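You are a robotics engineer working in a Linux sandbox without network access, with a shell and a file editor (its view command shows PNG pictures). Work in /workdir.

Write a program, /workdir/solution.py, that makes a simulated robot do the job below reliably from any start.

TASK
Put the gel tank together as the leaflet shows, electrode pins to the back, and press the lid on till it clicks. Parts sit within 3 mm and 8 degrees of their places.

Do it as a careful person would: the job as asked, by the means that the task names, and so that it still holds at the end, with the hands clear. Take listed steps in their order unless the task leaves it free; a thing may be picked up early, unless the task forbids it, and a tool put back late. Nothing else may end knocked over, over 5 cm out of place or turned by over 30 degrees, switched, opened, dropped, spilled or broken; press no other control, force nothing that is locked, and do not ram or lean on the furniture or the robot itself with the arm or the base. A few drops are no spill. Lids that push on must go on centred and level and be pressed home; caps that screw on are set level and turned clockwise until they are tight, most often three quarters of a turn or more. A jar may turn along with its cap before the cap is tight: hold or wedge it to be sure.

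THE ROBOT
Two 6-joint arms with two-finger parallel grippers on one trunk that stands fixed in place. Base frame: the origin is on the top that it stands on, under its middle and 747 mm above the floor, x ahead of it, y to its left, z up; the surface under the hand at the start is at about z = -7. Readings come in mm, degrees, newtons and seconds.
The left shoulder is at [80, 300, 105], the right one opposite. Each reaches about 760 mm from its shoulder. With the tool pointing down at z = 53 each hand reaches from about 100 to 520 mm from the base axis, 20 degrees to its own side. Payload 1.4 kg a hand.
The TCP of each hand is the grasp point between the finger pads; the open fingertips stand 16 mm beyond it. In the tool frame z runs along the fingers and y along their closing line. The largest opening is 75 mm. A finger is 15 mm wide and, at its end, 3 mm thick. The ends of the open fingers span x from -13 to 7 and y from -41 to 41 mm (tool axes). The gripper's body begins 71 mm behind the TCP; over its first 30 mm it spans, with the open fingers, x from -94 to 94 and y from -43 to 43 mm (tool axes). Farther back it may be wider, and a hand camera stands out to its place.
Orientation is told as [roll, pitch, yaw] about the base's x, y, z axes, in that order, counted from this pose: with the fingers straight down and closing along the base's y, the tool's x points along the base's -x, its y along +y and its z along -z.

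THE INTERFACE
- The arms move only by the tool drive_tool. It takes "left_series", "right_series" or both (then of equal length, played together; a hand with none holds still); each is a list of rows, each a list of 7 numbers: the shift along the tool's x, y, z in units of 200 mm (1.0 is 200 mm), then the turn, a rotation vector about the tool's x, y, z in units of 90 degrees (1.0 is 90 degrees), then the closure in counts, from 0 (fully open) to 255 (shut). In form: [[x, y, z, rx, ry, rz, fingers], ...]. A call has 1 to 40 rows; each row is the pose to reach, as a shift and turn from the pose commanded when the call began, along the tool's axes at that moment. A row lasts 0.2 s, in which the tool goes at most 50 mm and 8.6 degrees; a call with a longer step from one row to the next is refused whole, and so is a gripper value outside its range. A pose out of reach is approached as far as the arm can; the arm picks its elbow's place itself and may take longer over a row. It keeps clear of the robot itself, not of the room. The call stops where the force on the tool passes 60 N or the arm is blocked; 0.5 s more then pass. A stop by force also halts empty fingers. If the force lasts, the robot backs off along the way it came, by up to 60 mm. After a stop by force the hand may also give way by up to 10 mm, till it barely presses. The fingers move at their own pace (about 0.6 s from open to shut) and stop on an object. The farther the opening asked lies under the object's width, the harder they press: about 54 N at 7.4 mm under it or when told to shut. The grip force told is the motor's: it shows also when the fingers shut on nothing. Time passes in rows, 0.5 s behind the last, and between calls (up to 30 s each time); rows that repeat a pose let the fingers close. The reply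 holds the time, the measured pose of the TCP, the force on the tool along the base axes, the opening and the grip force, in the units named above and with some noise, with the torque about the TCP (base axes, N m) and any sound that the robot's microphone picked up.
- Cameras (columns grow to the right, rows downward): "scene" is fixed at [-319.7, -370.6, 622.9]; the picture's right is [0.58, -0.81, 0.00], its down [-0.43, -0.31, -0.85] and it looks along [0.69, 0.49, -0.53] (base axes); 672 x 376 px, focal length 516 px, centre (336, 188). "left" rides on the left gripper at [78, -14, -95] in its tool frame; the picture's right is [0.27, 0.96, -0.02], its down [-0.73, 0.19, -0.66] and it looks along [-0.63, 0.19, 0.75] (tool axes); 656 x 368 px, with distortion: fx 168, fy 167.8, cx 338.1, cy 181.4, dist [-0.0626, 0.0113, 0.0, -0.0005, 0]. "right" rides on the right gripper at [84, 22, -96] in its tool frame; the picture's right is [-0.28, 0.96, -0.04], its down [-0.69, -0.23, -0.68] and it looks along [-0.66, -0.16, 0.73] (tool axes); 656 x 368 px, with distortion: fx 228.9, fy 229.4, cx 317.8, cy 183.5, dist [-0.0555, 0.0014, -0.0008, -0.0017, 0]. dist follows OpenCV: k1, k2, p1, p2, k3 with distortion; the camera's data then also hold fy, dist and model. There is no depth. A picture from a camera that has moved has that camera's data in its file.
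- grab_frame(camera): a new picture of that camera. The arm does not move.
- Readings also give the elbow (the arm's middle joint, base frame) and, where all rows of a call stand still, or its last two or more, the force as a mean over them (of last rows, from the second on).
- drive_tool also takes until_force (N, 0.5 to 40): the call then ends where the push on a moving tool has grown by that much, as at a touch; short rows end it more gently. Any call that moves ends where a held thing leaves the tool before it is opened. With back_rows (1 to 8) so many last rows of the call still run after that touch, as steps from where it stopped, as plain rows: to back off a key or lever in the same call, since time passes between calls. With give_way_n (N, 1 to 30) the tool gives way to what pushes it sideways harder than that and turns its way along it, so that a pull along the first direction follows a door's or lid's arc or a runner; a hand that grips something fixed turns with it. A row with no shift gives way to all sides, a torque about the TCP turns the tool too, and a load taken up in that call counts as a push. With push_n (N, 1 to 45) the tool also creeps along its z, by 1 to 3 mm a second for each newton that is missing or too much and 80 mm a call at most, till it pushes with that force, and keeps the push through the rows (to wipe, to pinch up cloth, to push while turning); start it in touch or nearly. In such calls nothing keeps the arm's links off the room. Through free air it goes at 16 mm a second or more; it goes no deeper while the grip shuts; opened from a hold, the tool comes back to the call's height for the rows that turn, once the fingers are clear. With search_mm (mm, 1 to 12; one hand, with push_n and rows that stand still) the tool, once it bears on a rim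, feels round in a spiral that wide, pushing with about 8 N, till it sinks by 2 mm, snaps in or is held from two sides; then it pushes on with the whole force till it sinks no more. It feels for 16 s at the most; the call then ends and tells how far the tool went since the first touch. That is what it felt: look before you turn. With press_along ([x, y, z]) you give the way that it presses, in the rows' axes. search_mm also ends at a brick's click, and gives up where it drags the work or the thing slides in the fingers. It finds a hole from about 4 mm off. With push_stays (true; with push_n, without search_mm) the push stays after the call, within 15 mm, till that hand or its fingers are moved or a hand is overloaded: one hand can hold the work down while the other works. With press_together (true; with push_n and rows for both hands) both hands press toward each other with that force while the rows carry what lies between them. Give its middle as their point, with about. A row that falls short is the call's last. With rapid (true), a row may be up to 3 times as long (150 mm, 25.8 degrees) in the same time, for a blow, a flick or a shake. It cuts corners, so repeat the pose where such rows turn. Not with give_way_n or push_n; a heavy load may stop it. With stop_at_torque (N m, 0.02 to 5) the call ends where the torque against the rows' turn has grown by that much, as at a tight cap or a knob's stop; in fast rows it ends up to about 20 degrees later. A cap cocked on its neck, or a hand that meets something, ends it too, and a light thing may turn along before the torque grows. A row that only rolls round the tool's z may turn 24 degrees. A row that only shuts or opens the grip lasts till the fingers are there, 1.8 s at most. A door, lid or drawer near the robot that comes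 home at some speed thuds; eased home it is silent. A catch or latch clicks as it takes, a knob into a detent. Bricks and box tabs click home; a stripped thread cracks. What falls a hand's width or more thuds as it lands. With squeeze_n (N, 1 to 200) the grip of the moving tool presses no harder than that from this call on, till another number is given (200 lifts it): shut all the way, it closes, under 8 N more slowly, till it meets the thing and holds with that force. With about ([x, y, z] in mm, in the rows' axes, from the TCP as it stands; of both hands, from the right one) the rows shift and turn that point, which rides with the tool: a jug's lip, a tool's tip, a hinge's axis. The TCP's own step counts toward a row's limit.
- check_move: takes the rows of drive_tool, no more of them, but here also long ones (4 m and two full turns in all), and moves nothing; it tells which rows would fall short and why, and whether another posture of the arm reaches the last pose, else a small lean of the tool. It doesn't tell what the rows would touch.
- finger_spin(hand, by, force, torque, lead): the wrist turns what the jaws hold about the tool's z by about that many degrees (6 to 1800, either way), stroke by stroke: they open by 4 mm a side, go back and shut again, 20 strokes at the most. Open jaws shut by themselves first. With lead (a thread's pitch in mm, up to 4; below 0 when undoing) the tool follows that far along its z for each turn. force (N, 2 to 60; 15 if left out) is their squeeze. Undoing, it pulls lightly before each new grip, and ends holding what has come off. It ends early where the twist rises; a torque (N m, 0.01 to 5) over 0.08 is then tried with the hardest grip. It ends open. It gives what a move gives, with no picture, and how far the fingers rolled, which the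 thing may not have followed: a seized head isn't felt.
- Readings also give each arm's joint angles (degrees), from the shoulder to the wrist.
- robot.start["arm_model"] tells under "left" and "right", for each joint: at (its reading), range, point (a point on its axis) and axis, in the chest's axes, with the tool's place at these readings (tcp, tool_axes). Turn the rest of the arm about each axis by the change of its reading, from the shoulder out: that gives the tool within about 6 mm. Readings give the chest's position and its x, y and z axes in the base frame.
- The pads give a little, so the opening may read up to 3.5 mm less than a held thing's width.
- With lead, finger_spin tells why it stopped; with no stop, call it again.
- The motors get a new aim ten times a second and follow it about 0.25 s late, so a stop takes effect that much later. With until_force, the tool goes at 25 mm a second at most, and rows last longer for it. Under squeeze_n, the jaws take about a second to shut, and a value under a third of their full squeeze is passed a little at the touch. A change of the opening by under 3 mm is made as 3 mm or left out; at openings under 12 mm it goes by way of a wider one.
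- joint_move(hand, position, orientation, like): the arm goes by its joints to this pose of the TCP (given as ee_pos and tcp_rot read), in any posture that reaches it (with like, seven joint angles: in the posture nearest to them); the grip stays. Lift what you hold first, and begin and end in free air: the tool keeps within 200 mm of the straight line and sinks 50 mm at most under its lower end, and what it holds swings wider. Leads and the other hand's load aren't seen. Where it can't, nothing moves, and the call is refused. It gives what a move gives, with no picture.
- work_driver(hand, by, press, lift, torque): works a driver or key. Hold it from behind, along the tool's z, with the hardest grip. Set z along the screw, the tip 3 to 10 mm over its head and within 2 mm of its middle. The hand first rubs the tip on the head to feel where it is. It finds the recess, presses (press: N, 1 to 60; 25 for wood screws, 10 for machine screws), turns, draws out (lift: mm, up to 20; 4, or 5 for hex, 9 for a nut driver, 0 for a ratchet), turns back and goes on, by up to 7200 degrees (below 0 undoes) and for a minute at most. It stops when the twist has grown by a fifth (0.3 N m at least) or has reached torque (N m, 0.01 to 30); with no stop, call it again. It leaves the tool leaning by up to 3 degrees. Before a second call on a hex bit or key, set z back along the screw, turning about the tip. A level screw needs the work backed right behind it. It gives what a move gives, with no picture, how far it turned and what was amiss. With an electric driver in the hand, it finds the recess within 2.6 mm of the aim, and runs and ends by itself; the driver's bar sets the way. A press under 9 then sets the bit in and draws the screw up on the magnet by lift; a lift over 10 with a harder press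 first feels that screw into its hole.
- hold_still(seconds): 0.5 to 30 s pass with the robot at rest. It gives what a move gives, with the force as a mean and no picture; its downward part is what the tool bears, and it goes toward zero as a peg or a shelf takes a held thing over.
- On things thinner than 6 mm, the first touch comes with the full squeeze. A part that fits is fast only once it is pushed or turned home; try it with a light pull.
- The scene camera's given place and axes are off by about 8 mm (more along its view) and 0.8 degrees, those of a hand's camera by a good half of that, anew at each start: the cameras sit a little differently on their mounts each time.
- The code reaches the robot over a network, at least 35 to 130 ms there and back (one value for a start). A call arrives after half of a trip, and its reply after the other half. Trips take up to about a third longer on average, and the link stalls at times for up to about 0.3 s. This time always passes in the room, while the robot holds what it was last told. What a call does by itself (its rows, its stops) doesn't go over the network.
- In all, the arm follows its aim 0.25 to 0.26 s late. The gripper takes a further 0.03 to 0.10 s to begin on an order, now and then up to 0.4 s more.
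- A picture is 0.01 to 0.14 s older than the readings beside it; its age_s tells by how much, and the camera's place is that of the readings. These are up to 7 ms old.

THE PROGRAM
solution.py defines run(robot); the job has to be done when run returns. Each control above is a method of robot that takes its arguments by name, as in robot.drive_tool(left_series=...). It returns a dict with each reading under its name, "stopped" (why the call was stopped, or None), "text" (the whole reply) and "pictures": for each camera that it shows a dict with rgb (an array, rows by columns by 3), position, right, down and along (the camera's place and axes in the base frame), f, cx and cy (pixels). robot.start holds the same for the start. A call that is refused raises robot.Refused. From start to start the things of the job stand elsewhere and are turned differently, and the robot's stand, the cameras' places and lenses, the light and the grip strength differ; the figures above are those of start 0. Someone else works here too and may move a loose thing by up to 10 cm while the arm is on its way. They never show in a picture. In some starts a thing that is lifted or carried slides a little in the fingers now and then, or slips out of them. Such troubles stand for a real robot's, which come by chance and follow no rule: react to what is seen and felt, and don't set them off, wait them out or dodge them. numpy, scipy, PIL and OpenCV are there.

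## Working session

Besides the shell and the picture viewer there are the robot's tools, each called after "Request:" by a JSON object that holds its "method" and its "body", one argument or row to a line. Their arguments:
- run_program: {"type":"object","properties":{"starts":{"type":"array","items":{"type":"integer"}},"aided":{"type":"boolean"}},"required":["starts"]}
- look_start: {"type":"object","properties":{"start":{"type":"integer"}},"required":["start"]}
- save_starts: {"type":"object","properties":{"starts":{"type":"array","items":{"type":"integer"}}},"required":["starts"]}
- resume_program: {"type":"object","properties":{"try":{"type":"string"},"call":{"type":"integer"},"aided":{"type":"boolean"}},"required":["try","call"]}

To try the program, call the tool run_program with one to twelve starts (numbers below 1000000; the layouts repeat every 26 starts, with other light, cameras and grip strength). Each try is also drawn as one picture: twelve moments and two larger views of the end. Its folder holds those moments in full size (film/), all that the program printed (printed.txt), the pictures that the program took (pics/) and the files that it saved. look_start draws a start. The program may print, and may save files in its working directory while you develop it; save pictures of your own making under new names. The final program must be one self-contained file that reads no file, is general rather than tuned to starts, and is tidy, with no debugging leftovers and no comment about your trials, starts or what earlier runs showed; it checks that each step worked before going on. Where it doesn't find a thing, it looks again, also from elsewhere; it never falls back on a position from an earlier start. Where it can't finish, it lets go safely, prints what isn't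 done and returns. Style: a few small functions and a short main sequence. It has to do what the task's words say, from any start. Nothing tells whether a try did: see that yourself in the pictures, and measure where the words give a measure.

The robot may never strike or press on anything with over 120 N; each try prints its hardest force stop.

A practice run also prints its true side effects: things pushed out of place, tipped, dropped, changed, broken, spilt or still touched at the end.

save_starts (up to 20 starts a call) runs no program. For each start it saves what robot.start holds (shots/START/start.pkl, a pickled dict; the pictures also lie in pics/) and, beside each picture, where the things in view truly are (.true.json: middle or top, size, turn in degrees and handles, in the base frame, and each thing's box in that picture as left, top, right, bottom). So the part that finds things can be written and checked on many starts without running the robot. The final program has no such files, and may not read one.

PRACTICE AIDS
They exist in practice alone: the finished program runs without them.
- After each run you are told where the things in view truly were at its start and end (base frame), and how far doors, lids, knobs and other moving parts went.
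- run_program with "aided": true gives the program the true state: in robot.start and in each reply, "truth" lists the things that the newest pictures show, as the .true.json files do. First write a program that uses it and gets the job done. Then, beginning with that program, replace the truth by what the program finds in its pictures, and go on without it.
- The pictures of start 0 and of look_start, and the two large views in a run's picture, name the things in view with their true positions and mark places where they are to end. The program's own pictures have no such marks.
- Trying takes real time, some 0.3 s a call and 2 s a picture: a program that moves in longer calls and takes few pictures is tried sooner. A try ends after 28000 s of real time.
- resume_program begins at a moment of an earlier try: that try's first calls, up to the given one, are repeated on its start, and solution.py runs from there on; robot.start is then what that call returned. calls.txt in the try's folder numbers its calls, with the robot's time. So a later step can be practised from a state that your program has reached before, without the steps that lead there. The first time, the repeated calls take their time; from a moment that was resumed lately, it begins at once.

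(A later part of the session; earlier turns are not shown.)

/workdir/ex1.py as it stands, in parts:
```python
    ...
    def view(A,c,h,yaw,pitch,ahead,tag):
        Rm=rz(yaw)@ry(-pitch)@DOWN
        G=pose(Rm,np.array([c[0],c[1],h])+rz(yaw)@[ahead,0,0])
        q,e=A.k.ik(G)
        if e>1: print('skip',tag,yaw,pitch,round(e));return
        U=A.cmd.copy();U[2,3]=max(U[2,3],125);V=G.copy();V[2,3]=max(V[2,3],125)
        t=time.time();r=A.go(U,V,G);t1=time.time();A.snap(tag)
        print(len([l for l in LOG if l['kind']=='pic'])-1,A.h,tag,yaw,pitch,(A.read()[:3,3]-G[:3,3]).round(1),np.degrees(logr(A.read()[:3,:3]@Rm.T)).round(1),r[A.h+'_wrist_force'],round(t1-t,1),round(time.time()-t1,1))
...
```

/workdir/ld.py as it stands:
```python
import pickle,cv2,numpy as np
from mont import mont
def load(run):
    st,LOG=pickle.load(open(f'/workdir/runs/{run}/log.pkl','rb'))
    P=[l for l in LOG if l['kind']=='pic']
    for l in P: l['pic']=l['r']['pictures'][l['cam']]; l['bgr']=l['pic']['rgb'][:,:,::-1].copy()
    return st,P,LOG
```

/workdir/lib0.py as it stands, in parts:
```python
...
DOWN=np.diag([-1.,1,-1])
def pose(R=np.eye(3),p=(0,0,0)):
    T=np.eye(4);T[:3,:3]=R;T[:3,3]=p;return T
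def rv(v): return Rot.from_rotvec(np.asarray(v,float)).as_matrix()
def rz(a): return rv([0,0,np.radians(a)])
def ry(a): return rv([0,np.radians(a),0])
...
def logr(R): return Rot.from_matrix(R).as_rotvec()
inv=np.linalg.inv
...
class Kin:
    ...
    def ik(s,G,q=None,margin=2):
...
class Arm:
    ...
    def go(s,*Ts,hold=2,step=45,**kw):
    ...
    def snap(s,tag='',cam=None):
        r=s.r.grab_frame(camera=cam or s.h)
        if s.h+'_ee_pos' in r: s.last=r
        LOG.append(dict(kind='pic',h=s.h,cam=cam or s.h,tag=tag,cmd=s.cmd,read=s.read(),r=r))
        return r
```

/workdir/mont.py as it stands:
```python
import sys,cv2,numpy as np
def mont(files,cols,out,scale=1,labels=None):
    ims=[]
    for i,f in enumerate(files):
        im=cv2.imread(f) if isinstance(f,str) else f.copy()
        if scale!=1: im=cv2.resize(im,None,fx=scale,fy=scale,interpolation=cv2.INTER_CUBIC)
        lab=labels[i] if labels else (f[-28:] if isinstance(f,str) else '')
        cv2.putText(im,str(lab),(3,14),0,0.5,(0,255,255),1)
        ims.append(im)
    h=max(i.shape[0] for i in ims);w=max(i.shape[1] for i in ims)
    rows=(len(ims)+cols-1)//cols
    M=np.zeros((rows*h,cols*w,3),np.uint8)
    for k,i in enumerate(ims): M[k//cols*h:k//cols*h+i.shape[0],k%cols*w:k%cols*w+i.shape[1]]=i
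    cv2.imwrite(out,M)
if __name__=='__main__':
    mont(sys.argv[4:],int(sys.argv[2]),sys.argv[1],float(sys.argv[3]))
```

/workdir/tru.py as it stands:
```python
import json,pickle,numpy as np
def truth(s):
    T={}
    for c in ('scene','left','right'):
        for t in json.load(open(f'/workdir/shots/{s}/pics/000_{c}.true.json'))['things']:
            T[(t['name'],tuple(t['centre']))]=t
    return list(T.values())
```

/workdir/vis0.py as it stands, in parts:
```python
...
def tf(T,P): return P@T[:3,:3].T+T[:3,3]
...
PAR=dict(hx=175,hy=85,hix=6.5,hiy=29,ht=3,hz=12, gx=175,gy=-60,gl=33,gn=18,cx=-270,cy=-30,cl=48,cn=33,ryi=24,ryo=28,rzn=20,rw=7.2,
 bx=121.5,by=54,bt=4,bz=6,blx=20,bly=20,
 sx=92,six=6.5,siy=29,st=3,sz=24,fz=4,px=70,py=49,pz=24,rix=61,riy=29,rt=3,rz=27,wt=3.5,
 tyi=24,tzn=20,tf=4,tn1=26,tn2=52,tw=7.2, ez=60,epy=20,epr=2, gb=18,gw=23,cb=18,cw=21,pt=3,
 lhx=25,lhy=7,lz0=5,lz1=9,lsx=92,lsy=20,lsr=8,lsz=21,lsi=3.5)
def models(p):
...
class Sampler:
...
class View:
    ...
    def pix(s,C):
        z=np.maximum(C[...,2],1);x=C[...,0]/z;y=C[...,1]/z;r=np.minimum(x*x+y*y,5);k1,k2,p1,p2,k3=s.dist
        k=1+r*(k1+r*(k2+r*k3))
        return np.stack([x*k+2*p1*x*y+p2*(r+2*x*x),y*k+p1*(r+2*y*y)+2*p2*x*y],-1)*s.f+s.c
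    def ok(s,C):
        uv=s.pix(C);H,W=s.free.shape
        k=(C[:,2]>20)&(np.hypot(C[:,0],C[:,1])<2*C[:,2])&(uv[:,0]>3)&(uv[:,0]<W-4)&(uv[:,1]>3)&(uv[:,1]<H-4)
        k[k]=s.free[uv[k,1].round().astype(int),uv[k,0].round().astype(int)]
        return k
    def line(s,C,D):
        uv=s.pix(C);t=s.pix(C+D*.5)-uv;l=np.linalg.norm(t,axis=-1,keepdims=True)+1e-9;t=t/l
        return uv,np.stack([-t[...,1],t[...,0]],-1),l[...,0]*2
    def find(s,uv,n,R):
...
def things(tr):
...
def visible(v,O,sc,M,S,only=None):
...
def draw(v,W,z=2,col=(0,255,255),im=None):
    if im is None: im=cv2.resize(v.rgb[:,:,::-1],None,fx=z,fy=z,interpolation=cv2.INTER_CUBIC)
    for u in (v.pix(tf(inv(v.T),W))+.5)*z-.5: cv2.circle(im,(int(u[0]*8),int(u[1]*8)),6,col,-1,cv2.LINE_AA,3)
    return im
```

Request:
{"method": "run_program", "body": {
  "starts": [10,1,23],
  "aided": true
}}

```text
start 10: the program crashed; ended at 0 s after 0 calls; force stops 0; side effects: none; picture: runs/005_start10/film.png
truly, at the start (base frame, mm): black electrode middle [264.0, 115.0, 38.0], turned 88.0 degrees; red electrode middle [468.0, -182.0, 38.0], turned 97.0 degrees; gel casting tray middle [463.0, 280.0, 14.0], turned 143.0 degrees; casting gate middle [325.0, -181.0, 22.0], turned 97.0 degrees; casting gate middle [329.0, -216.0, 22.0], turned 97.0 degrees; yellow gel comb middle [300.0, 268.0, 22.0], turned 97.0 degrees; green gel comb middle [304.0, 236.0, 22.0], turned 97.0 degrees; orange gel comb middle [308.0, 204.0, 22.0], turned 97.0 degrees; gel tank lid middle [396.0, -339.0, 17.0], turned -5.0 degrees; teal lab t-shirt middle [378.0, 475.0, 37.0], its own corners (two of the hem, then the upper outer ends) [[397.0, 383.0, -3.0], [358.0, 483.0, -5.0], [515.0, 410.0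, 5.0], [327.0, 399.0, -6.0]], the middle of its top edge [396.0, 588.0, -2.0], 12% lying open; gel tank middle [365.0, -22.0, 34.0], turned -83.0 degrees; gel tank kit board middle [365.0, -22.0, 10.0], turned -83.0 degrees; gel tank leaflet middle [633.0, 10.0, 126.0], turned -83.0 degrees
truly, at the end (base frame, mm): black electrode middle [264.0, 115.0, 38.0], turned 88.0 degrees; red electrode middle [468.0, -182.0, 38.0], turned 97.0 degrees; gel casting tray middle [463.0, 280.0, 14.0], turned 143.0 degrees; casting gate middle [325.0, -181.0, 22.0], turned 97.0 degrees; casting gate middle [329.0, -216.0, 22.0], turned 97.0 degrees; yellow gel comb middle [300.0, 268.0, 22.0], turned 97.0 degrees; green gel comb middle [304.0, 236.0, 22.0], turned 97.0 degrees; orange gel comb middle [308.0, 204.0, 22.0], turned 97.0 degrees; gel tank lid middle [396.0, -339.0, 17.0], turned -5.0 degrees; teal lab t-shirt middle [378.0, 475.0, 37.0], its own corners (two of the hem, then the upper outer ends) [[397.0, 383.0, -3.0], [358.0, 483.0, -5.0], [515.0, 410.0, 5.0], [327.0, 399.0, -6.0]], the middle of its top edge [396.0, 588.0, -2.0], 12% lying open; gel tank middle [365.0, -22.0, 34.0], turned -83.0 degrees; gel tank kit board middle [365.0, -22.0, 10.0], turned -83.0 degrees; gel tank leaflet middle [633.0, 10.0, 126.0], turned -83.0 degrees
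Traceback (most recent call last):
KeyError: 'run'

start 1: the program crashed; ended at 0 s after 0 calls; force stops 0; side effects: none; picture: runs/005_start1/film.png
truly, at the start (base frame, mm): red electrode middle [439.0, -193.0, 39.0], turned -97.0 degrees; gel casting tray middle [442.0, 290.0, 15.0], turned 105.0 degrees; casting gate middle [303.0, -160.0, 23.0], turned 91.0 degrees; casting gate middle [304.0, -195.0, 23.0], turned -88.0 degrees; yellow gel comb middle [323.0, 226.0, 24.0], turned -88.0 degrees; green gel comb middle [322.0, 290.0, 24.0], turned 91.0 degrees; orange gel comb middle [322.0, 258.0, 24.0], turned 91.0 degrees; gel tank lid middle [381.0, -332.0, 18.0], turned 135.0 degrees; teal lab t-shirt middle [418.0, 489.0, 38.0], its own corners (two of the hem, then the upper outer ends) [[429.0, 395.0, -2.0], [399.0, 499.0, -4.0], [549.0, 411.0, 6.0], [360.0, 419.0, -4.0]], the middle of its top edge [447.0, 600.0, -1.0], 12% lying open; gel tank middle [358.0, -5.0, 36.0], turned -89.0 degrees; gel tank kit board middle [358.0, -5.0, 11.0], turned -89.0 degrees; gel tank leaflet middle [635.0, -49.0, 127.0], turned -88.0 degrees
truly, at the end (base frame, mm): red electrode middle [439.0, -193.0, 39.0], turned -97.0 degrees; gel casting tray middle [442.0, 290.0, 15.0], turned 105.0 degrees; casting gate middle [303.0, -160.0, 23.0], turned 91.0 degrees; casting gate middle [304.0, -195.0, 23.0], turned -88.0 degrees; yellow gel comb middle [323.0, 226.0, 24.0], turned -88.0 degrees; green gel comb middle [322.0, 290.0, 24.0], turned 91.0 degrees; orange gel comb middle [322.0, 258.0, 24.0], turned 91.0 degrees; gel tank lid middle [381.0, -332.0, 18.0], turned 135.0 degrees; teal lab t-shirt middle [418.0, 489.0, 38.0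], its own corners (two of the hem, then the upper outer ends) [[429.0, 395.0, -2.0], [399.0, 499.0, -4.0], [549.0, 411.0, 6.0], [360.0, 419.0, -4.0]], the middle of its top edge [447.0, 600.0, -1.0], 12% lying open; gel tank middle [358.0, -5.0, 36.0], turned -89.0 degrees; gel tank kit board middle [358.0, -5.0, 11.0], turned -89.0 degrees; gel tank leaflet middle [635.0, -49.0, 127.0], turned -88.0 degrees
Traceback (most recent call last):
KeyError: 'run'

start 23: the program crashed; ended at 0 s after 0 calls; force stops 0; side effects: none; picture: runs/005_start23/film.png
truly, at the start (base frame, mm): black electrode middle [445.0, -163.0, 46.0], turned 94.0 degrees; gel casting tray middle [479.0, 346.0, 21.0], turned 2.0 degrees; casting gate middle [312.0, -136.0, 29.0], turned 93.0 degrees; casting gate middle [314.0, -172.0, 29.0], turned 93.0 degrees; yellow gel comb middle [319.0, 259.0, 29.0], turned 93.0 degrees; green gel comb middle [315.0, 324.0, 29.0], turned 93.0 degrees; orange gel comb middle [317.0, 291.0, 29.0], turned 93.0 degrees; gel tank lid middle [387.0, -262.0, 24.0], turned -177.0 degrees; teal lab t-shirt middle [406.0, 519.0, 43.0], its own corners (two of the hem, then the upper outer ends) [[419.0, 426.0, 3.0], [387.0, 529.0, 1.0], [539.0, 447.0, 12.0], [350.0, 447.0, 1.0]], the middle of its top edge [431.0, 631.0, 4.0], 12% lying open; gel tank middle [362.0, 24.0, 42.0], turned -87.0 degrees; gel tank kit board middle [362.0, 24.0, 17.0], turned -87.0 degrees; gel tank leaflet middle [636.0, 24.0, 132.0], turned -87.0 degrees
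truly, at the end (base frame, mm): black electrode middle [445.0, -163.0, 46.0], turned 94.0 degrees; gel casting tray middle [479.0, 346.0, 21.0], turned 2.0 degrees; casting gate middle [312.0, -136.0, 29.0], turned 93.0 degrees; casting gate middle [314.0, -172.0, 29.0], turned 93.0 degrees; yellow gel comb middle [319.0, 259.0, 29.0], turned 93.0 degrees; green gel comb middle [315.0, 324.0, 29.0], turned 93.0 degrees; orange gel comb middle [317.0, 291.0, 29.0], turned 93.0 degrees; gel tank lid middle [387.0, -262.0, 24.0], turned -177.0 degrees; teal lab t-shirt middle [406.0, 519.0, 43.0], its own corners (two of the hem, then the upper outer ends) [[419.0, 426.0, 3.0], [387.0, 529.0, 1.0], [539.0, 447.0, 12.0], [350.0, 447.0, 1.0]], the middle of its top edge [431.0, 631.0, 4.0], 12% lying open; gel tank middle [362.0, 24.0, 42.0], turned -87.0 degrees; gel tank kit board middle [362.0, 24.0, 17.0], turned -87.0 degrees; gel tank leaflet middle [636.0, 24.0, 132.0], turned -87.0 degrees
Traceback (most recent call last):
KeyError: 'run'
```

```bash
cd /workdir; grep -n "for A" ex1.py; wc ex1.py; sed -n 1,22p ex1.py; ls
```

```text
19:    for A,sg in((L,-1),(R,1)):
  46  111 2493 ex1.py
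def run(robot):
    try: main(robot)
    finally: pickle.dump((robot.start,LOG),open('log.pkl','wb'))
def main(robot):
    L,R=Arm(robot,'left'),Arm(robot,'right')
    tr=robot.start['truth']
    tr=tr['things'] if isinstance(tr,dict) else tr
    T={t['name']:t for t in tr}
    tank=T['gel tank'];K=pose(rz(tank['yaw']),[*tank['centre'][:2],tank['foot_top_z'][0]])
    kit=lambda x,y,z:(K@[x,y,z,1])[:3]
    def view(A,c,h,yaw,pitch,ahead,tag):
        Rm=rz(yaw)@ry(-pitch)@DOWN
        G=pose(Rm,np.array([c[0],c[1],h])+rz(yaw)@[ahead,0,0])
        q,e=A.k.ik(G)
        if e>1: print('skip',tag,yaw,pitch,round(e));return
        U=A.cmd.copy();U[2,3]=max(U[2,3],125);V=G.copy();V[2,3]=max(V[2,3],125)
        t=time.time();r=A.go(U,V,G);t1=time.time();A.snap(tag)
        print(len([l for l in LOG if l['kind']=='pic'])-1,A.h,tag,yaw,pitch,(A.read()[:3,3]-G[:3,3]).round(1),np.degrees(logr(A.read()[:3,:3]@Rm.T)).round(1),r[A.h+'_wrist_force'],round(t1-t,1),round(time.time()-t1,1))
    for A,sg in((L,-1),(R,1)):
        home=A.cmd.copy()
        for yaw in (0,sg*45,sg*90,sg*130,-sg*35):
            view(A,kit(sg*20,0,0),105,yaw,0,10,'tank')
ex1.py
ld.py
lib0.py
mont.py
pics
runs
shots
solution.py
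start0
tru.py
v
vis0.py
```

```bash
cd /workdir; head -17 ex1.py > ex2.py; cat >> ex2.py <<'E'
    rng=np.random.default_rng(1)
    for A,sg in ((L,-1),(R,1)):
        home=A.cmd.copy();A.home=home
        n=0
        while n<34:
            c=[kit(0,0,0),kit(sg*90,0,0),kit(sg*170,sg*82,0),kit(170,-58,0) if sg>0 else kit(-261,-30,0),T['gel tank lid' if sg>0 else 'gel casting tray']['centre']][n//7]
            yaw=rng.uniform(-100,100)+sg*30;pitch=rng.choice([0,0,10,20]);h=rng.uniform(105,135);ahead=rng.uniform(-20,30)-pitch*2
            G=pose(rz(yaw)@ry(-pitch)@DOWN,np.array([c[0],c[1],h])+rz(yaw)@[ahead,0,0])
            if A.k.ik(G,margin=4)[1]>1: continue
            n+=1;view(A,c,h,yaw,pitch,ahead,'rnd')
        view(A,kit(sg*130,130,0),150,0,30,0,'finger')
        for g in (60,120,180,230,255):
            A.g=g;A.go(A.cmd,hold=4);A.snap('finger');print(g,A.last[A.h+'_opening'],A.last[A.h+'_grasp_force'])
        A.g=0
        U=A.cmd.copy();U[2,3]=150
        A.go(U,home)
    for A,Bm,sg in ((L,R,1),(R,L,-1)):
        A.go(pose(rz(-sg*70)@ry(-35)@DOWN,[290,sg*70,150]))
        for yaw in (0,45,90,135,-45):
            Bm.go(pose(rz(sg*yaw)@DOWN,[330,-sg*90,110]));A.snap('other')
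        A.go(A.home);Bm.go(Bm.home)
E
cat lib0.py ex2.py > solution.py; python3 -c "import solution; print(solution.run)"
```

```text
<function run at 0x7f3acb46ccc0>
```

Request:
{"method": "run_program", "body": {
  "starts": [10,1],
  "aided": true
}}

```text
start 10: the program ran to its end; ended at 282 s after 188 calls; force stops 0; side effects: none; picture: runs/006_start10/film.png
truly, at the start (base frame, mm): black electrode middle [264.0, 115.0, 38.0], turned 88.0 degrees; red electrode middle [468.0, -182.0, 38.0], turned 97.0 degrees; gel casting tray middle [463.0, 280.0, 14.0], turned 143.0 degrees; casting gate middle [325.0, -181.0, 22.0], turned 97.0 degrees; casting gate middle [329.0, -216.0, 22.0], turned 97.0 degrees; yellow gel comb middle [300.0, 268.0, 22.0], turned 97.0 degrees; green gel comb middle [304.0, 236.0, 22.0], turned 97.0 degrees; orange gel comb middle [308.0, 204.0, 22.0], turned 97.0 degrees; gel tank lid middle [396.0, -339.0, 17.0], turned -5.0 degrees; teal lab t-shirt middle [378.0, 475.0, 37.0], its own corners (two of the hem, then the upper outer ends) [[397.0, 383.0, -3.0], [358.0, 483.0, -5.0], [515.0, 410.0, 5.0], [327.0, 399.0, -6.0]], the middle of its top edge [396.0, 588.0, -2.0], 12% lying open; gel tank middle [365.0, -22.0, 34.0], turned -83.0 degrees; gel tank kit board middle [365.0, -22.0, 10.0], turned -83.0 degrees; gel tank leaflet middle [633.0, 10.0, 126.0], turned -83.0 degrees
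truly, at the end (base frame, mm): black electrode middle [264.0, 115.0, 38.0], turned 88.0 degrees; red electrode middle [468.0, -182.0, 38.0], turned 97.0 degrees; gel casting tray middle [463.0, 280.0, 14.0], turned 143.0 degrees; casting gate middle [325.0, -181.0, 22.0], turned 97.0 degrees; casting gate middle [329.0, -216.0, 22.0], turned 97.0 degrees; green gel comb middle [304.0, 236.0, 22.0], turned 97.0 degrees; orange gel comb middle [308.0, 204.0, 22.0], turned 97.0 degrees; gel tank lid middle [396.0, -339.0, 17.0], turned -5.0 degrees; gel tank middle [365.0, -22.0, 34.0], turned -83.0 degrees; gel tank kit board middle [365.0, -22.0, 10.0], turned -83.0 degrees; gel tank leaflet middle [633.0, 10.0, 126.0], turned -83.0 degrees; teal lab t-shirt middle [378.0, 475.0, 37.0], its own corners (two of the hem, then the upper outer ends) [[397.0, 383.0, -3.0], [358.0, 483.0, -5.0], [515.0, 410.0, 5.0], [327.0, 399.0, -6.0]], the middle of its top edge [396.0, 588.0, -2.0], 12% lying open
60 56.9 0.1
120 40.0 0.1
180 22.1 0.2
230 8.1 0.0
255 0.0 38.6
60 56.9 0.2
120 40.0 0.0
180 22.1 0.1
230 8.1 0.0
255 0.0 38.5

start 1: the program ran to its end; ended at 310 s after 188 calls; force stops 0; side effects: none; picture: runs/006_start1/film.png
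truly, at the start (base frame, mm): red electrode middle [439.0, -193.0, 39.0], turned -97.0 degrees; gel casting tray middle [442.0, 290.0, 15.0], turned 105.0 degrees; casting gate middle [303.0, -160.0, 23.0], turned 91.0 degrees; casting gate middle [304.0, -195.0, 23.0], turned -88.0 degrees; yellow gel comb middle [323.0, 226.0, 24.0], turned -88.0 degrees; green gel comb middle [322.0, 290.0, 24.0], turned 91.0 degrees; orange gel comb middle [322.0, 258.0, 24.0], turned 91.0 degrees; gel tank lid middle [381.0, -332.0, 18.0], turned 135.0 degrees; teal lab t-shirt middle [418.0, 489.0, 38.0], its own corners (two of the hem, then the upper outer ends) [[429.0, 395.0, -2.0], [399.0, 499.0, -4.0], [549.0, 411.0, 6.0], [360.0, 419.0, -4.0]], the middle of its top edge [447.0, 600.0, -1.0], 12% lying open; gel tank middle [358.0, -5.0, 36.0], turned -89.0 degrees; gel tank kit board middle [358.0, -5.0, 11.0], turned -89.0 degrees; gel tank leaflet middle [635.0, -49.0, 127.0], turned -88.0 degrees
truly, at the end (base frame, mm): red electrode middle [439.0, -193.0, 39.0], turned -97.0 degrees; gel casting tray middle [442.0, 290.0, 15.0], turned 105.0 degrees; casting gate middle [303.0, -160.0, 23.0], turned 91.0 degrees; casting gate middle [304.0, -195.0, 23.0], turned -88.0 degrees; yellow gel comb middle [323.0, 226.0, 24.0], turned -88.0 degrees; green gel comb middle [322.0, 290.0, 24.0], turned 91.0 degrees; orange gel comb middle [322.0, 258.0, 24.0], turned 91.0 degrees; gel tank lid middle [381.0, -332.0, 18.0], turned 135.0 degrees; teal lab t-shirt middle [418.0, 489.0, 38.0], its own corners (two of the hem, then the upper outer ends) [[429.0, 395.0, -2.0], [399.0, 499.0, -4.0], [549.0, 411.0, 6.0], [360.0, 419.0, -4.0]], the middle of its top edge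 [447.0, 600.0, -1.0], 12% lying open; gel tank middle [358.0, -5.0, 36.0], turned -89.0 degrees; gel tank kit board middle [358.0, -5.0, 11.0], turned -89.0 degrees; gel tank leaflet middle [635.0, -49.0, 127.0], turned -88.0 degrees
60 57.1 0.1
120 40.1 0.1
180 22.1 0.0
230 8.2 0.1
255 0.0 41.0
60 57.1 0.0
120 40.1 0.0
180 22.1 0.1
230 8.2 0.0
255 0.0 40.9
```

```bash
cd /workdir; python3 - <<'E'
from ld import *
st,P,L=load('006_start10')
I=[i for i,p in enumerate(P) if p['tag'] in('finger','other') and p['h']=='left']
I=[I[0],I[2],I[4],I[5]]+I[6:]
mont([P[i]['bgr'][::-1,::-1].copy() for i in I],3,'v/a.png',1,I)
E
```

```text
(no output)
```

View /workdir/v/a.png

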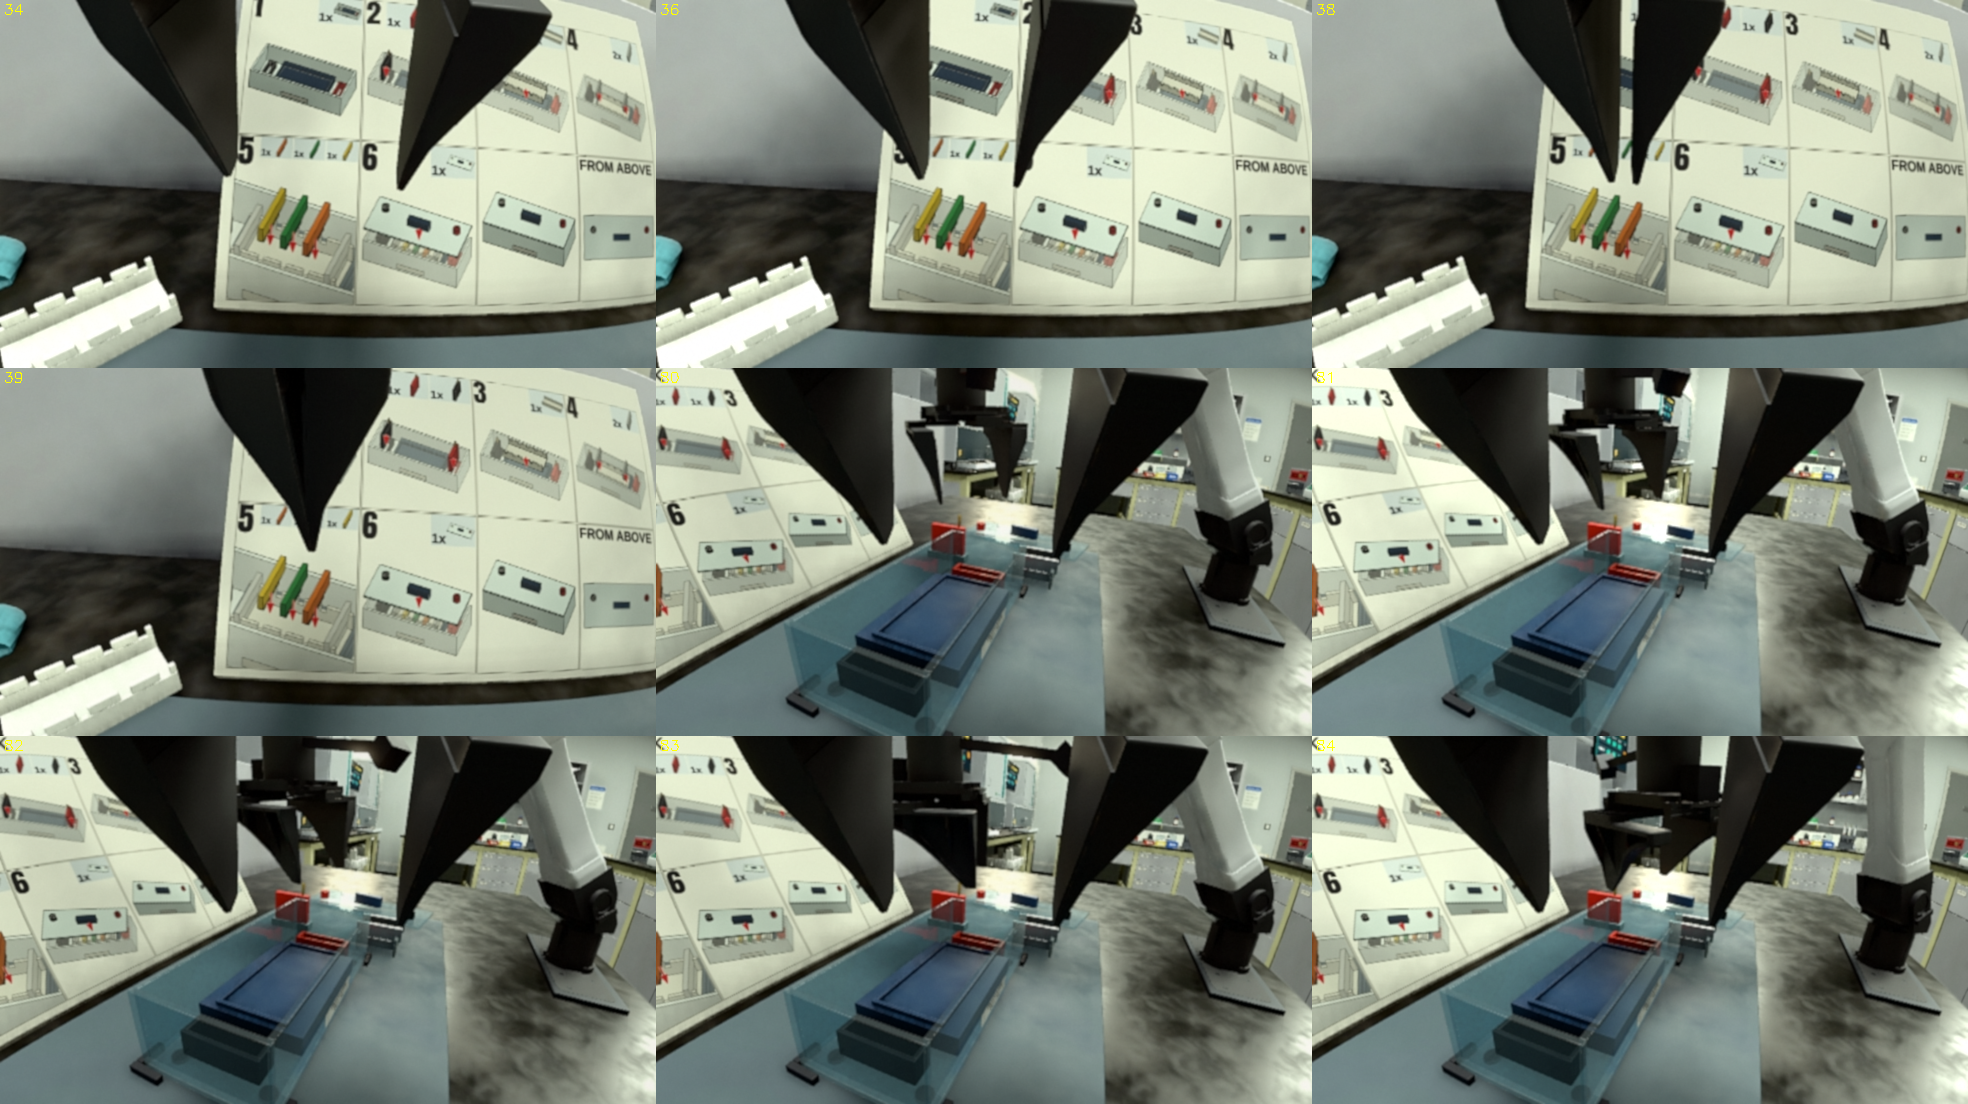

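```bash
cd /workdir; python3 - <<'E'
from ld import *
from vis0 import *
ims=[]
for run,h in(('006_start10','left'),('004_start14','left'),('006_start1','right'),('004_start8','right')):
    st,P,L=load(run)
    Q=[p for p in P if p['h']==h and p['tag']!='finger']
    mean=np.percentile([p['bgr'] for p in Q],70,axis=0)
    mean=(255*(mean/255)**.5).astype(np.uint8)
    Ms=[inv(p['read'])@View(p['pic']).T0 for p in Q];Mt=np.median(Ms,0)
    print(Mt[:3,3],np.std([m[:3,3] for m in Ms],0))
    v=View(Q[0]['pic']);z=4
    Y,Z=np.meshgrid(np.arange(-75,75,1/z),np.arange(-80,25,1/z))
    uv=v.pix(tf(inv(Mt),np.stack([0*Y+7,-Y,Z],-1))).astype(np.float32)
    a=cv2.remap(mean,uv,None,cv2.INTER_CUBIC)
    a[::40,::4]=(0,0,255);a[::4,20::40]=(0,0,255)
    X,Z=np.meshgrid(np.arange(-80,20,1/z),np.arange(-80,25,1/z))
    uv=v.pix(tf(inv(Mt),np.stack([X,0*X+37.5*(1 if h=='left' else -1),Z],-1))).astype(np.float32)
    b=cv2.remap(mean,uv,None,cv2.INTER_CUBIC);b[::40,::4]=(0,0,255);b[::4,::40]=(0,0,255)
    ims.append(np.hstack([a,b]))
mont(ims,2,'v/a.png')
E
```

```text
[ 78.76485605 -20.34459059 -96.01666851] [0.13442359 0.14794247 0.15683842]
[ 81.79444645 -17.44014182 -92.77392773] [0.19233631 0.13275584 0.20381191]
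[ 79.50727364  19.08856748 -92.77909294] [0.17397533 0.16174903 0.1312723 ]
[ 77.243798    14.44254463 -91.65202519] [0.1751237  0.15075272 0.17478573]
```

View /workdir/v/a.png

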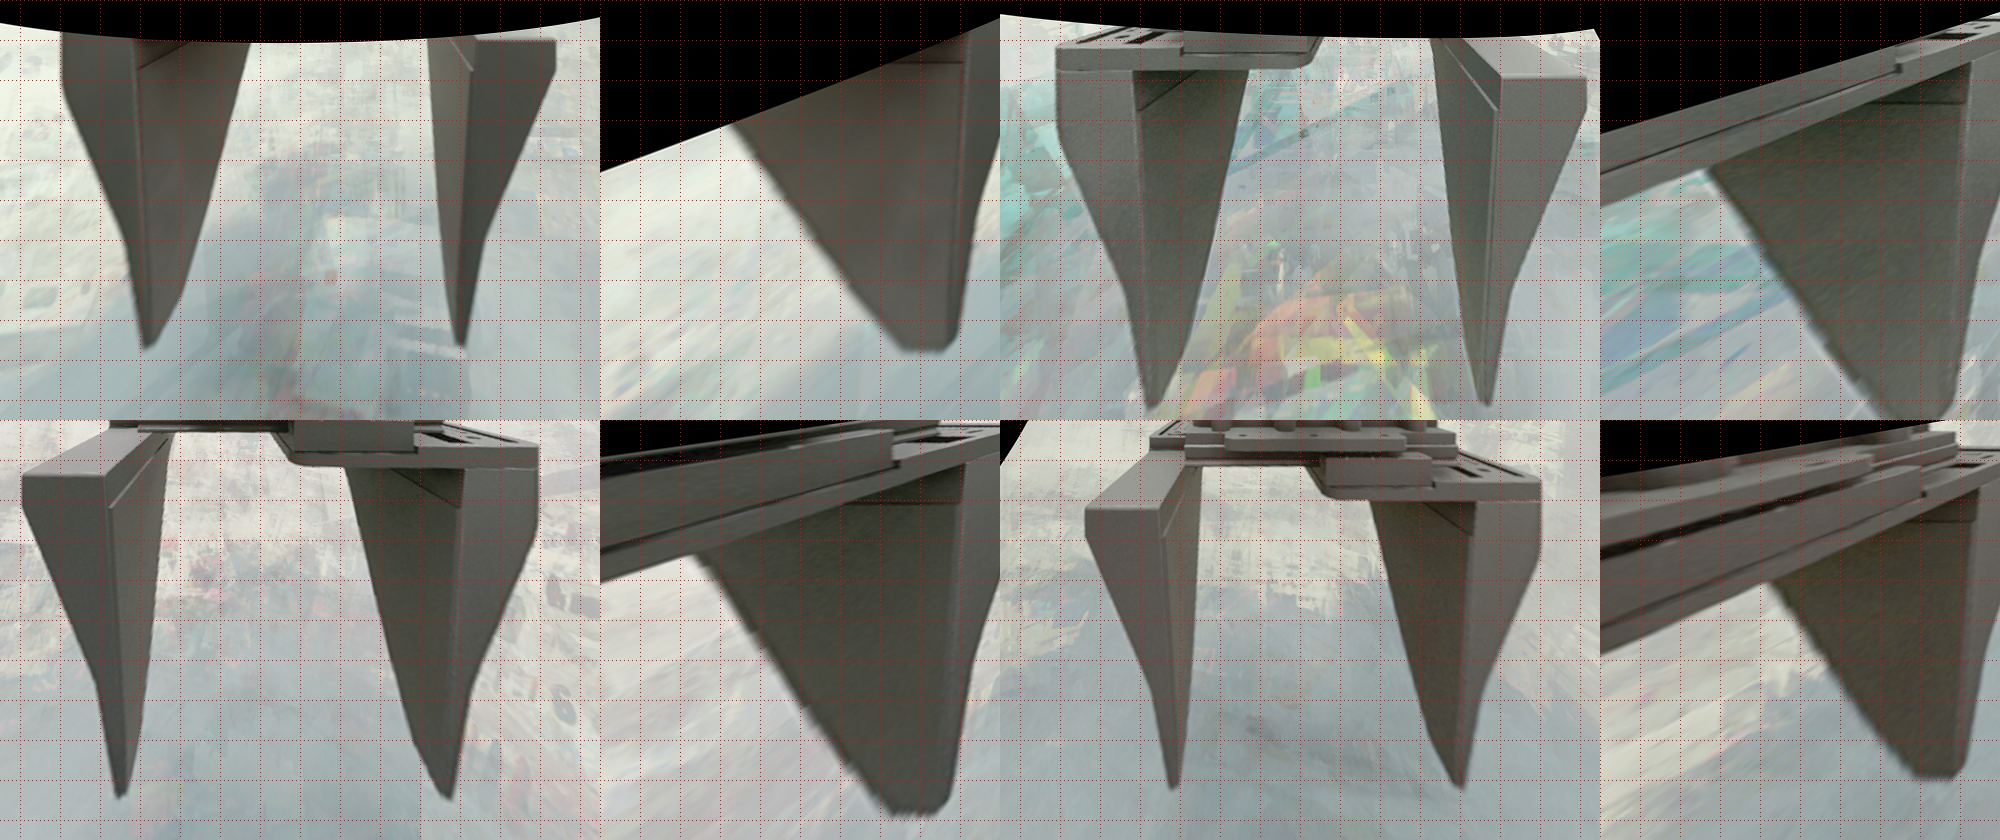

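```bash
cd /workdir
cat > al.py <<'E'
from ld import *
from vis0 import *
from tru import truth
import sys,time
RUNS={'004_start8':8,'004_start14':14,'006_start10':10,'006_start1':27}
def getviews(run):
    st,P,L=load(run);V=[];last=None;prev=None
    for l in L:
        if l['kind']=='go': prev=last;last=l['r']
        else: l['q']=np.radians(last[l['h']+'_joint angles'])[J];l['qp']=np.radians((prev or st)[l['h']+'_joint angles'])[J];l['open']=last[l['h']+'_opening']
    for h in('left','right'):
        Q=[p for p in P if p['h']==h and p['open']>74 and p['tag']!='other']
        m=np.percentile([p['bgr'].mean(2) for p in Q],70,axis=0);sd=np.std([p['bgr'].mean(2) for p in Q],axis=0)
        mask=(m<62)|(sd<22);mask[:100]=0
        mask=cv2.morphologyEx(mask.astype(np.uint8),cv2.MORPH_OPEN,np.ones((3,3)))
        mask=cv2.morphologyEx(mask,cv2.MORPH_CLOSE,np.ones((45,45)))
        free=cv2.dilate(mask,np.ones((9,9)))==0
        for p in Q:
            if p['tag'] in('leaf','finger'):continue
            v=View(p['pic']);v.free=free;v.l={k:x for k,x in p.items() if k not in('r','pic','bgr')};v.run=run;V.append(v)
            v.gx=v.gy=v.im=None
    return st,V
def grads(s):
    im=cv2.GaussianBlur(s.rgb.astype(np.float32),(0,0),.5)
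    s.gx=cv2.Scharr(im,-1,1,0)/32;s.gy=cv2.Scharr(im,-1,0,1)/32
def omaps(v):
    b=lambda a:cv2.GaussianBlur(a.sum(2),(0,0),.8)
    xx,yy,xy=b(v.gx*v.gx),b(v.gy*v.gy),b(v.gx*v.gy)
    return [(np.clip(((xx-yy)*np.cos(2*a)+2*xy*np.sin(2*a))/(xx+yy+100),0,1)**2).astype(np.float32) for a in np.arange(12)*np.pi/12]
def refine(v,W,D,T,Rs,sig=(.06,8),T0=None):
    T0=v.T0 if T0 is None else T0
    Pi=np.diag(np.repeat([1/sig[0]**2,1/sig[1]**2],3))
    for R in Rs:
        I=inv(T);C=tf(I,W);k=v.ok(C);uv,n,l=v.line(C[k],D[k]@I[:3,:3].T)
        off,w=v.find(uv,n,R);tgt=(uv*n).sum(1)+off
        for it in range(3):
            C=tf(inv(T),W[k]);u=v.pix(C);r=tgt-(u*n).sum(1)
            g=np.stack([((v.pix(C+e*.01)-u)*n).sum(1)*100 for e in np.eye(3)],1);Jm=-np.c_[np.cross(C,g),g]
            ww=w/(1+(r/(R*.25))**2)**2*.5
            e=np.r_[logr(T[:3,:3].T@T0[:3,:3]),T[:3,:3].T@(T0[:3,3]-T[:3,3])]
            d=np.linalg.solve(Jm.T@(Jm*ww[:,None])+Pi,Jm.T@(ww*r)+Pi@e);T=T@pose(rv(d[:3]),d[3:])
    return T,(w*np.exp(-.5*(r/.8)**2)).sum()/len(W)
def coarse(v,W,D,rng):
    I=inv(v.T);C=tf(I,W);uv,n,l=v.line(C,D@I[:3,:3].T)
    _,k=np.unique((uv//4).astype(int)@[1000,1],return_index=True);W,D=W[k],D[k];k=rng.permutation(k)[:300];C=C[k]
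    b=np.round(np.arctan2(n[k,1],n[k,0])/np.pi*12).astype(int)%12
    om=omaps(v);A=np.array([cv2.GaussianBlur(cv2.dilate(o,np.ones((3,3))),(0,0),2.) -.7*cv2.GaussianBlur(o,(0,0),10) for o in om])
    X=rng.normal(size=(5000,6))*[.04,.04,.04,4,4,4];c=np.array([0,0,120.])
    def sc(X):
        Cc=np.einsum('nij,mj->nmi',Rot.from_rotvec(X[:,:3]).as_matrix(),C-c)+c+X[:,None,3:]
        u=v.pix(Cc.astype(np.float32)).round().astype(int)
        return A[b,u[...,1].clip(0,367),u[...,0].clip(0,655)].mean(1)
    s=sc(X);X=X[np.argsort(-s)[:20]]
    for f in(.3,.2,.15,.1,.1):
        Y=X[:,None]+rng.normal(size=(20,40,6))*[.04,.04,.04,8,8,8]*f;Y[:,0]=X
        s=sc(Y.reshape(-1,6)).reshape(20,40);X=Y[np.arange(20),s.argmax(1)];s=s.max(1)
    res=[refine(v,W,D,v.T@inv(pose(rv(x[:3]),c-rv(x[:3])@c+x[3:])),[6,4,3,2]) for x in X[np.argsort(-s)[:4]]]
    return max(res,key=lambda r:r[1])
if __name__=='__main__':
    M=models(PAR);S={k:Sampler(m) for k,m in M.items()};rng=np.random.default_rng(0)
    for run in sys.argv[1:]:
        st,V=getviews(run);O,sc=things(truth(RUNS[run]));out=[]
        for v in V:
            grads(v);vis=visible(v,O,sc,M,S)
            W=np.vstack([x[3] for x in vis]);D=np.vstack([x[4] for x in vis])
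            v.T,s=coarse(v,W,D,rng);out.append((v.T,s));v.gx=v.gy=None
        print(run,np.round([o[1] for o in out],2))
        pickle.dump(out,open(f'v/al_{run}.pkl','wb'))
E
export OMP_NUM_THREADS=1 OPENBLAS_NUM_THREADS=1; time (python3 al.py 004_start8 006_start10 & python3 al.py 004_start14 006_start1; wait)
```

```text
004_start8 [0.42 0.37 0.42 0.45 0.61 0.62 0.41 0.5  0.51 0.45 0.38 0.42 0.42 0.41
 0.42 0.43 0.39 0.36 0.35 0.39 0.38 0.4  0.49 0.34 0.44 0.37 0.44 0.39
 0.55 0.36 0.46 0.46 0.51 0.5 ]
006_start10 [0.31 0.39 0.36 0.34 0.33 0.34 0.38 0.38 0.36 0.37 0.35 0.35 0.32 0.38
 0.47 0.39 0.38 0.39 0.45 0.45 0.48 0.51 0.52 0.48 0.47 0.49 0.53 0.45
 0.65 0.42 0.5  0.55 0.56 0.64 0.42 0.36 0.36 0.43 0.44 0.39 0.41 0.49
 0.39 0.47 0.39 0.4  0.45 0.48 0.42 0.53 0.44 0.47 0.41 0.39 0.44 0.47
 0.5  0.48 0.42 0.46 0.48 0.5  0.55 0.47 0.56 0.59 0.46 0.54]
004_start14 [0.4  0.46 0.46 0.46 0.59 0.53 0.51 0.37 0.5  0.53 0.44 0.49 0.42 0.44
 0.41 0.47 0.48 0.46 0.46 0.53 0.42 0.42 0.4  0.49 0.43 0.43 0.47 0.36
 0.49 0.47 0.43 0.45 0.42 0.42 0.52 0.52 0.53 0.42]
006_start1 [0.31 0.42 0.38 0.33 0.36 0.34 0.37 0.44 0.41 0.41 0.37 0.37 0.37 0.41
 0.42 0.48 0.45 0.49 0.46 0.4  0.46 0.47 0.44 0.44 0.4  0.42 0.49 0.46
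 0.58 0.43 0.63 0.33 0.43 0.67 0.38 0.41 0.41 0.44 0.44 0.34 0.36 0.42
 0.39 0.46 0.38 0.44 0.42 0.42 0.4  0.41 0.5  0.5  0.42 0.47 0.4  0.44
 0.48 0.44 0.45 0.44 0.4  0.45 0.44 0.44 0.43 0.5  0.46 0.49]
real	0m48.956s
user	1m29.049s
sys	0m5.529s
```

```bash
cd /workdir; cat > ba.py <<'E'
from al import *
import os,json
def setup(par):
    if os.path.exists('v/ba.pkl'): S0=pickle.load(open('v/ba.pkl','rb'))
    else: S0=None
    R={}
    for run in RUNS:
        st,V=getviews(run);O,sc=things(truth(RUNS[run]))
        for o in O:o['T0']=o['T'].copy()
        for v,(T,s) in zip(V,pickle.load(open(f'v/al_{run}.pkl','rb'))): v.T=T
        if S0:
            for v,T in zip(V,S0[run][0]):v.T=T
            for o,T in zip(O,S0[run][1]):o['T']=T
        R[run]=(st,V,O,sc)
    p=dict(PAR)
    if S0: p.update({k:x for k,x in S0['par'].items() if k in p})
    p.update(par)
    return R,p
def step(R,par,rad,fixed=()):
    names=list(par);M=models(par);S={k:Sampler(m) for k,m in M.items()};NP=len(names)
    Mp=[models({**par,n:par[n]+.01}) for n in names]
    dep={k:[j for j in range(NP) if Mp[j][k]!=M[k]] for k in M}
    N=NP+sum(6*(len(V)+len(O))+4 for _,V,O,_ in R.values());H=np.zeros((N,N));g=np.zeros(N);at=NP;idx={};tot=[]
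    H[range(NP),range(NP)]+=[1e6 if n in fixed else 2 for n in names]
    for run,(st,V,O,sc) in R.items():
        io=at;iv=at+6*len(O);ic=iv+6*len(V);at=ic+4;idx[run]=io,iv,ic
        H[range(ic,at),range(ic,at)]+=1e8
        for i,o in enumerate(O):
            t=.1 if o['tilt'] else (.01 if o['k'] in('gate','comb') else 1e-4)
            w=1/np.array([t,t,.005,.3,.3,3 if o['tilt'] else .1 if o['k'] in('gate','comb') else .003])**2;s=slice(io+6*i,io+6*i+6);E=inv(o['T'])@o['T0']
            H[s,s]+=np.diag(w);g[s]+=w*np.r_[logr(E[:3,:3]),E[:3,3]]
        for a,v in enumerate(V):
            grads(v);I=inv(v.T);s=slice(iv+6*a,iv+6*a+6);H[s,s]+=np.diag([100]*3+[.01]*3);v.info=np.zeros((6,6))
            for i,k,eye,W,D in visible(v,O,sc,M,S):
                o=O[i];C=tf(I,W);uv,n,l=v.line(C,D@I[:3,:3].T);off,w=v.find(uv,n,rad)
                tot.append(w*np.exp(-.5*(off/.8)**2))
                w=w/(1+(off/(rad*.3))**2)**2*np.minimum(1,l*2.5/3)*np.where(S[o['k']].clear[k],.2,1)
                gc=np.stack([((v.pix(C+e*.01)-uv)*n).sum(1)*100 for e in np.eye(3)],1)
                go=gc@(I@o['T'])[:3,:3];P=S[o['k']].pts(M[o['k']],eye)[0][k]
                Jp=[((S[o['k']].pts(Mp[j][o['k']],eye)[0][k]-P)*go).sum(1)*100*sc for j in dep[o['k']]]
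                near=(v.f[0]/np.linalg.norm(C,axis=1)>.85)
                Jm=np.c_[np.array(Jp).T*near[:,None],np.cross(P*sc,go),go,-np.cross(C,gc),-gc]
                ix=np.r_[dep[o['k']],io+6*i+np.arange(6),iv+6*a+np.arange(6)].astype(int)
                h=Jm.T@(Jm*w[:,None]);H[np.ix_(ix,ix)]+=h;g[ix]+=Jm.T@(w*off);v.info+=h[-6:,-6:]
            v.gx=v.gy=None
    d=np.linalg.solve(H,g)*1.4
    for j,n in enumerate(names): par[n]=float(par[n]+d[j])
    up=lambda T,x:T@pose(rv(x[:3]),x[3:6])
    for run,(st,V,O,sc) in R.items():
        io,iv,ic=idx[run]
        for i,o in enumerate(O):o['T']=up(o['T'],d[io+6*i:])
        for i,v in enumerate(V):v.T=up(v.T,d[iv+6*i:])
    print(rad,np.concatenate(tot).mean().round(3),end='; ')
def save(R,par): pickle.dump({'par':par,**{run:([v.T for v in V],[o['T'] for o in O],[v.info for v in V]) for run,(st,V,O,sc) in R.items()}},open('v/ba.pkl','wb'))
def show(R,par,kinds,n,out,c=(0,0,15),size=165,z=3,rad=None,seed=0):
    M=models(par);S={k:Sampler(m) for k,m in M.items()};ims=[]
    for k,c in kinds:
        cand=[]
        for run,(st,V,O,sc) in R.items():
            for v in V:
                for o in O:
                    if o['k']==k:
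                        C=tf(inv(v.T)@o['T'],np.array([c])*sc);u=v.pix(C)[0]
                        if v.ok(C)[0] and 30<u[1] and 80<u[0]<580: cand.append((-v.f[0]/C[0,2]*(1+.15*np.random.default_rng(len(cand)+seed).normal()),len(cand),v,O,sc,u))
        for _,_,v,O,sc,u in sorted(cand)[:n]:
            im=draw(v,np.vstack([x[3] for x in visible(v,O,sc,M,S)]),z)
            x,y=(np.clip(u-size/2,0,[656-size,368-size])*z).astype(int);ims.append(im[y:y+size*z,x:x+size*z][::-1,::-1].copy())
    mont(ims,4,out)
if __name__=='__main__':
    R,par=setup(eval(sys.argv[2]) if len(sys.argv)>2 else {})
    for rad in eval(sys.argv[1]): step(R,par,rad)
    save(R,par);print({k:round(x,1) for k,x in par.items()})
    show(R,par,[('tank',(85,0,24)),('board',(175,-60,20)),('lid',(0,0,20))],4,'v/a.png')
E
time python3 ba.py "[6,6,5,5,4,4,3,3,2,2]"
```

```text
6 0.4; 6 0.439; 5 0.467; 5 0.489; 4 0.51; 4 0.518; 3 0.527; 3 0.528; 2 0.532; 2 0.531; {'hx': 175.3, 'hy': 85.3, 'hix': 6.2, 'hiy': 28.7, 'ht': 3.7, 'hz': 11.6, 'gx': 175.3, 'gy': -60.3, 'gl': 33.9, 'gn': 18.0, 'cx': -270.2, 'cy': -30.2, 'cl': 48.4, 'cn': 33.0, 'ryi': 24.2, 'ryo': 27.9, 'rzn': 17.8, 'rw': 7.6, 'bx': 120.4, 'by': 52.9, 'bt': 6.5, 'bz': 6.8, 'blx': 26.3, 'bly': 23.2, 'sx': 91.9, 'six': 7.7, 'siy': 30.9, 'st': 1.1, 'sz': 27.6, 'fz': 7.5, 'px': 68.0, 'py': 47.3, 'pz': 25.3, 'rix': 62.3, 'riy': 30.1, 'rt': 0.9, 'rz': 28.1, 'wt': 4.7, 'tyi': 24.2, 'tzn': 18.1, 'tf': 4.5, 'tn1': 26.0, 'tn2': 52.1, 'tw': 7.3, 'ez': 55.7, 'epy': 18.2, 'epr': 1.5, 'gb': 19.0, 'gw': 23.1, 'cb': 20.3, 'cw': 21.0, 'pt': 3.0, 'lhx': 27.3, 'lhy': 7.1, 'lz0': 11.6, 'lz1': 12.5, 'lsx': 92.2, 'lsy': 18.0, 'lsr': 8.9, 'lsz': 26.5, 'lsi': 3.5}
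real	1m54.843s
user	3m8.047s
sys	0m0.567s
```

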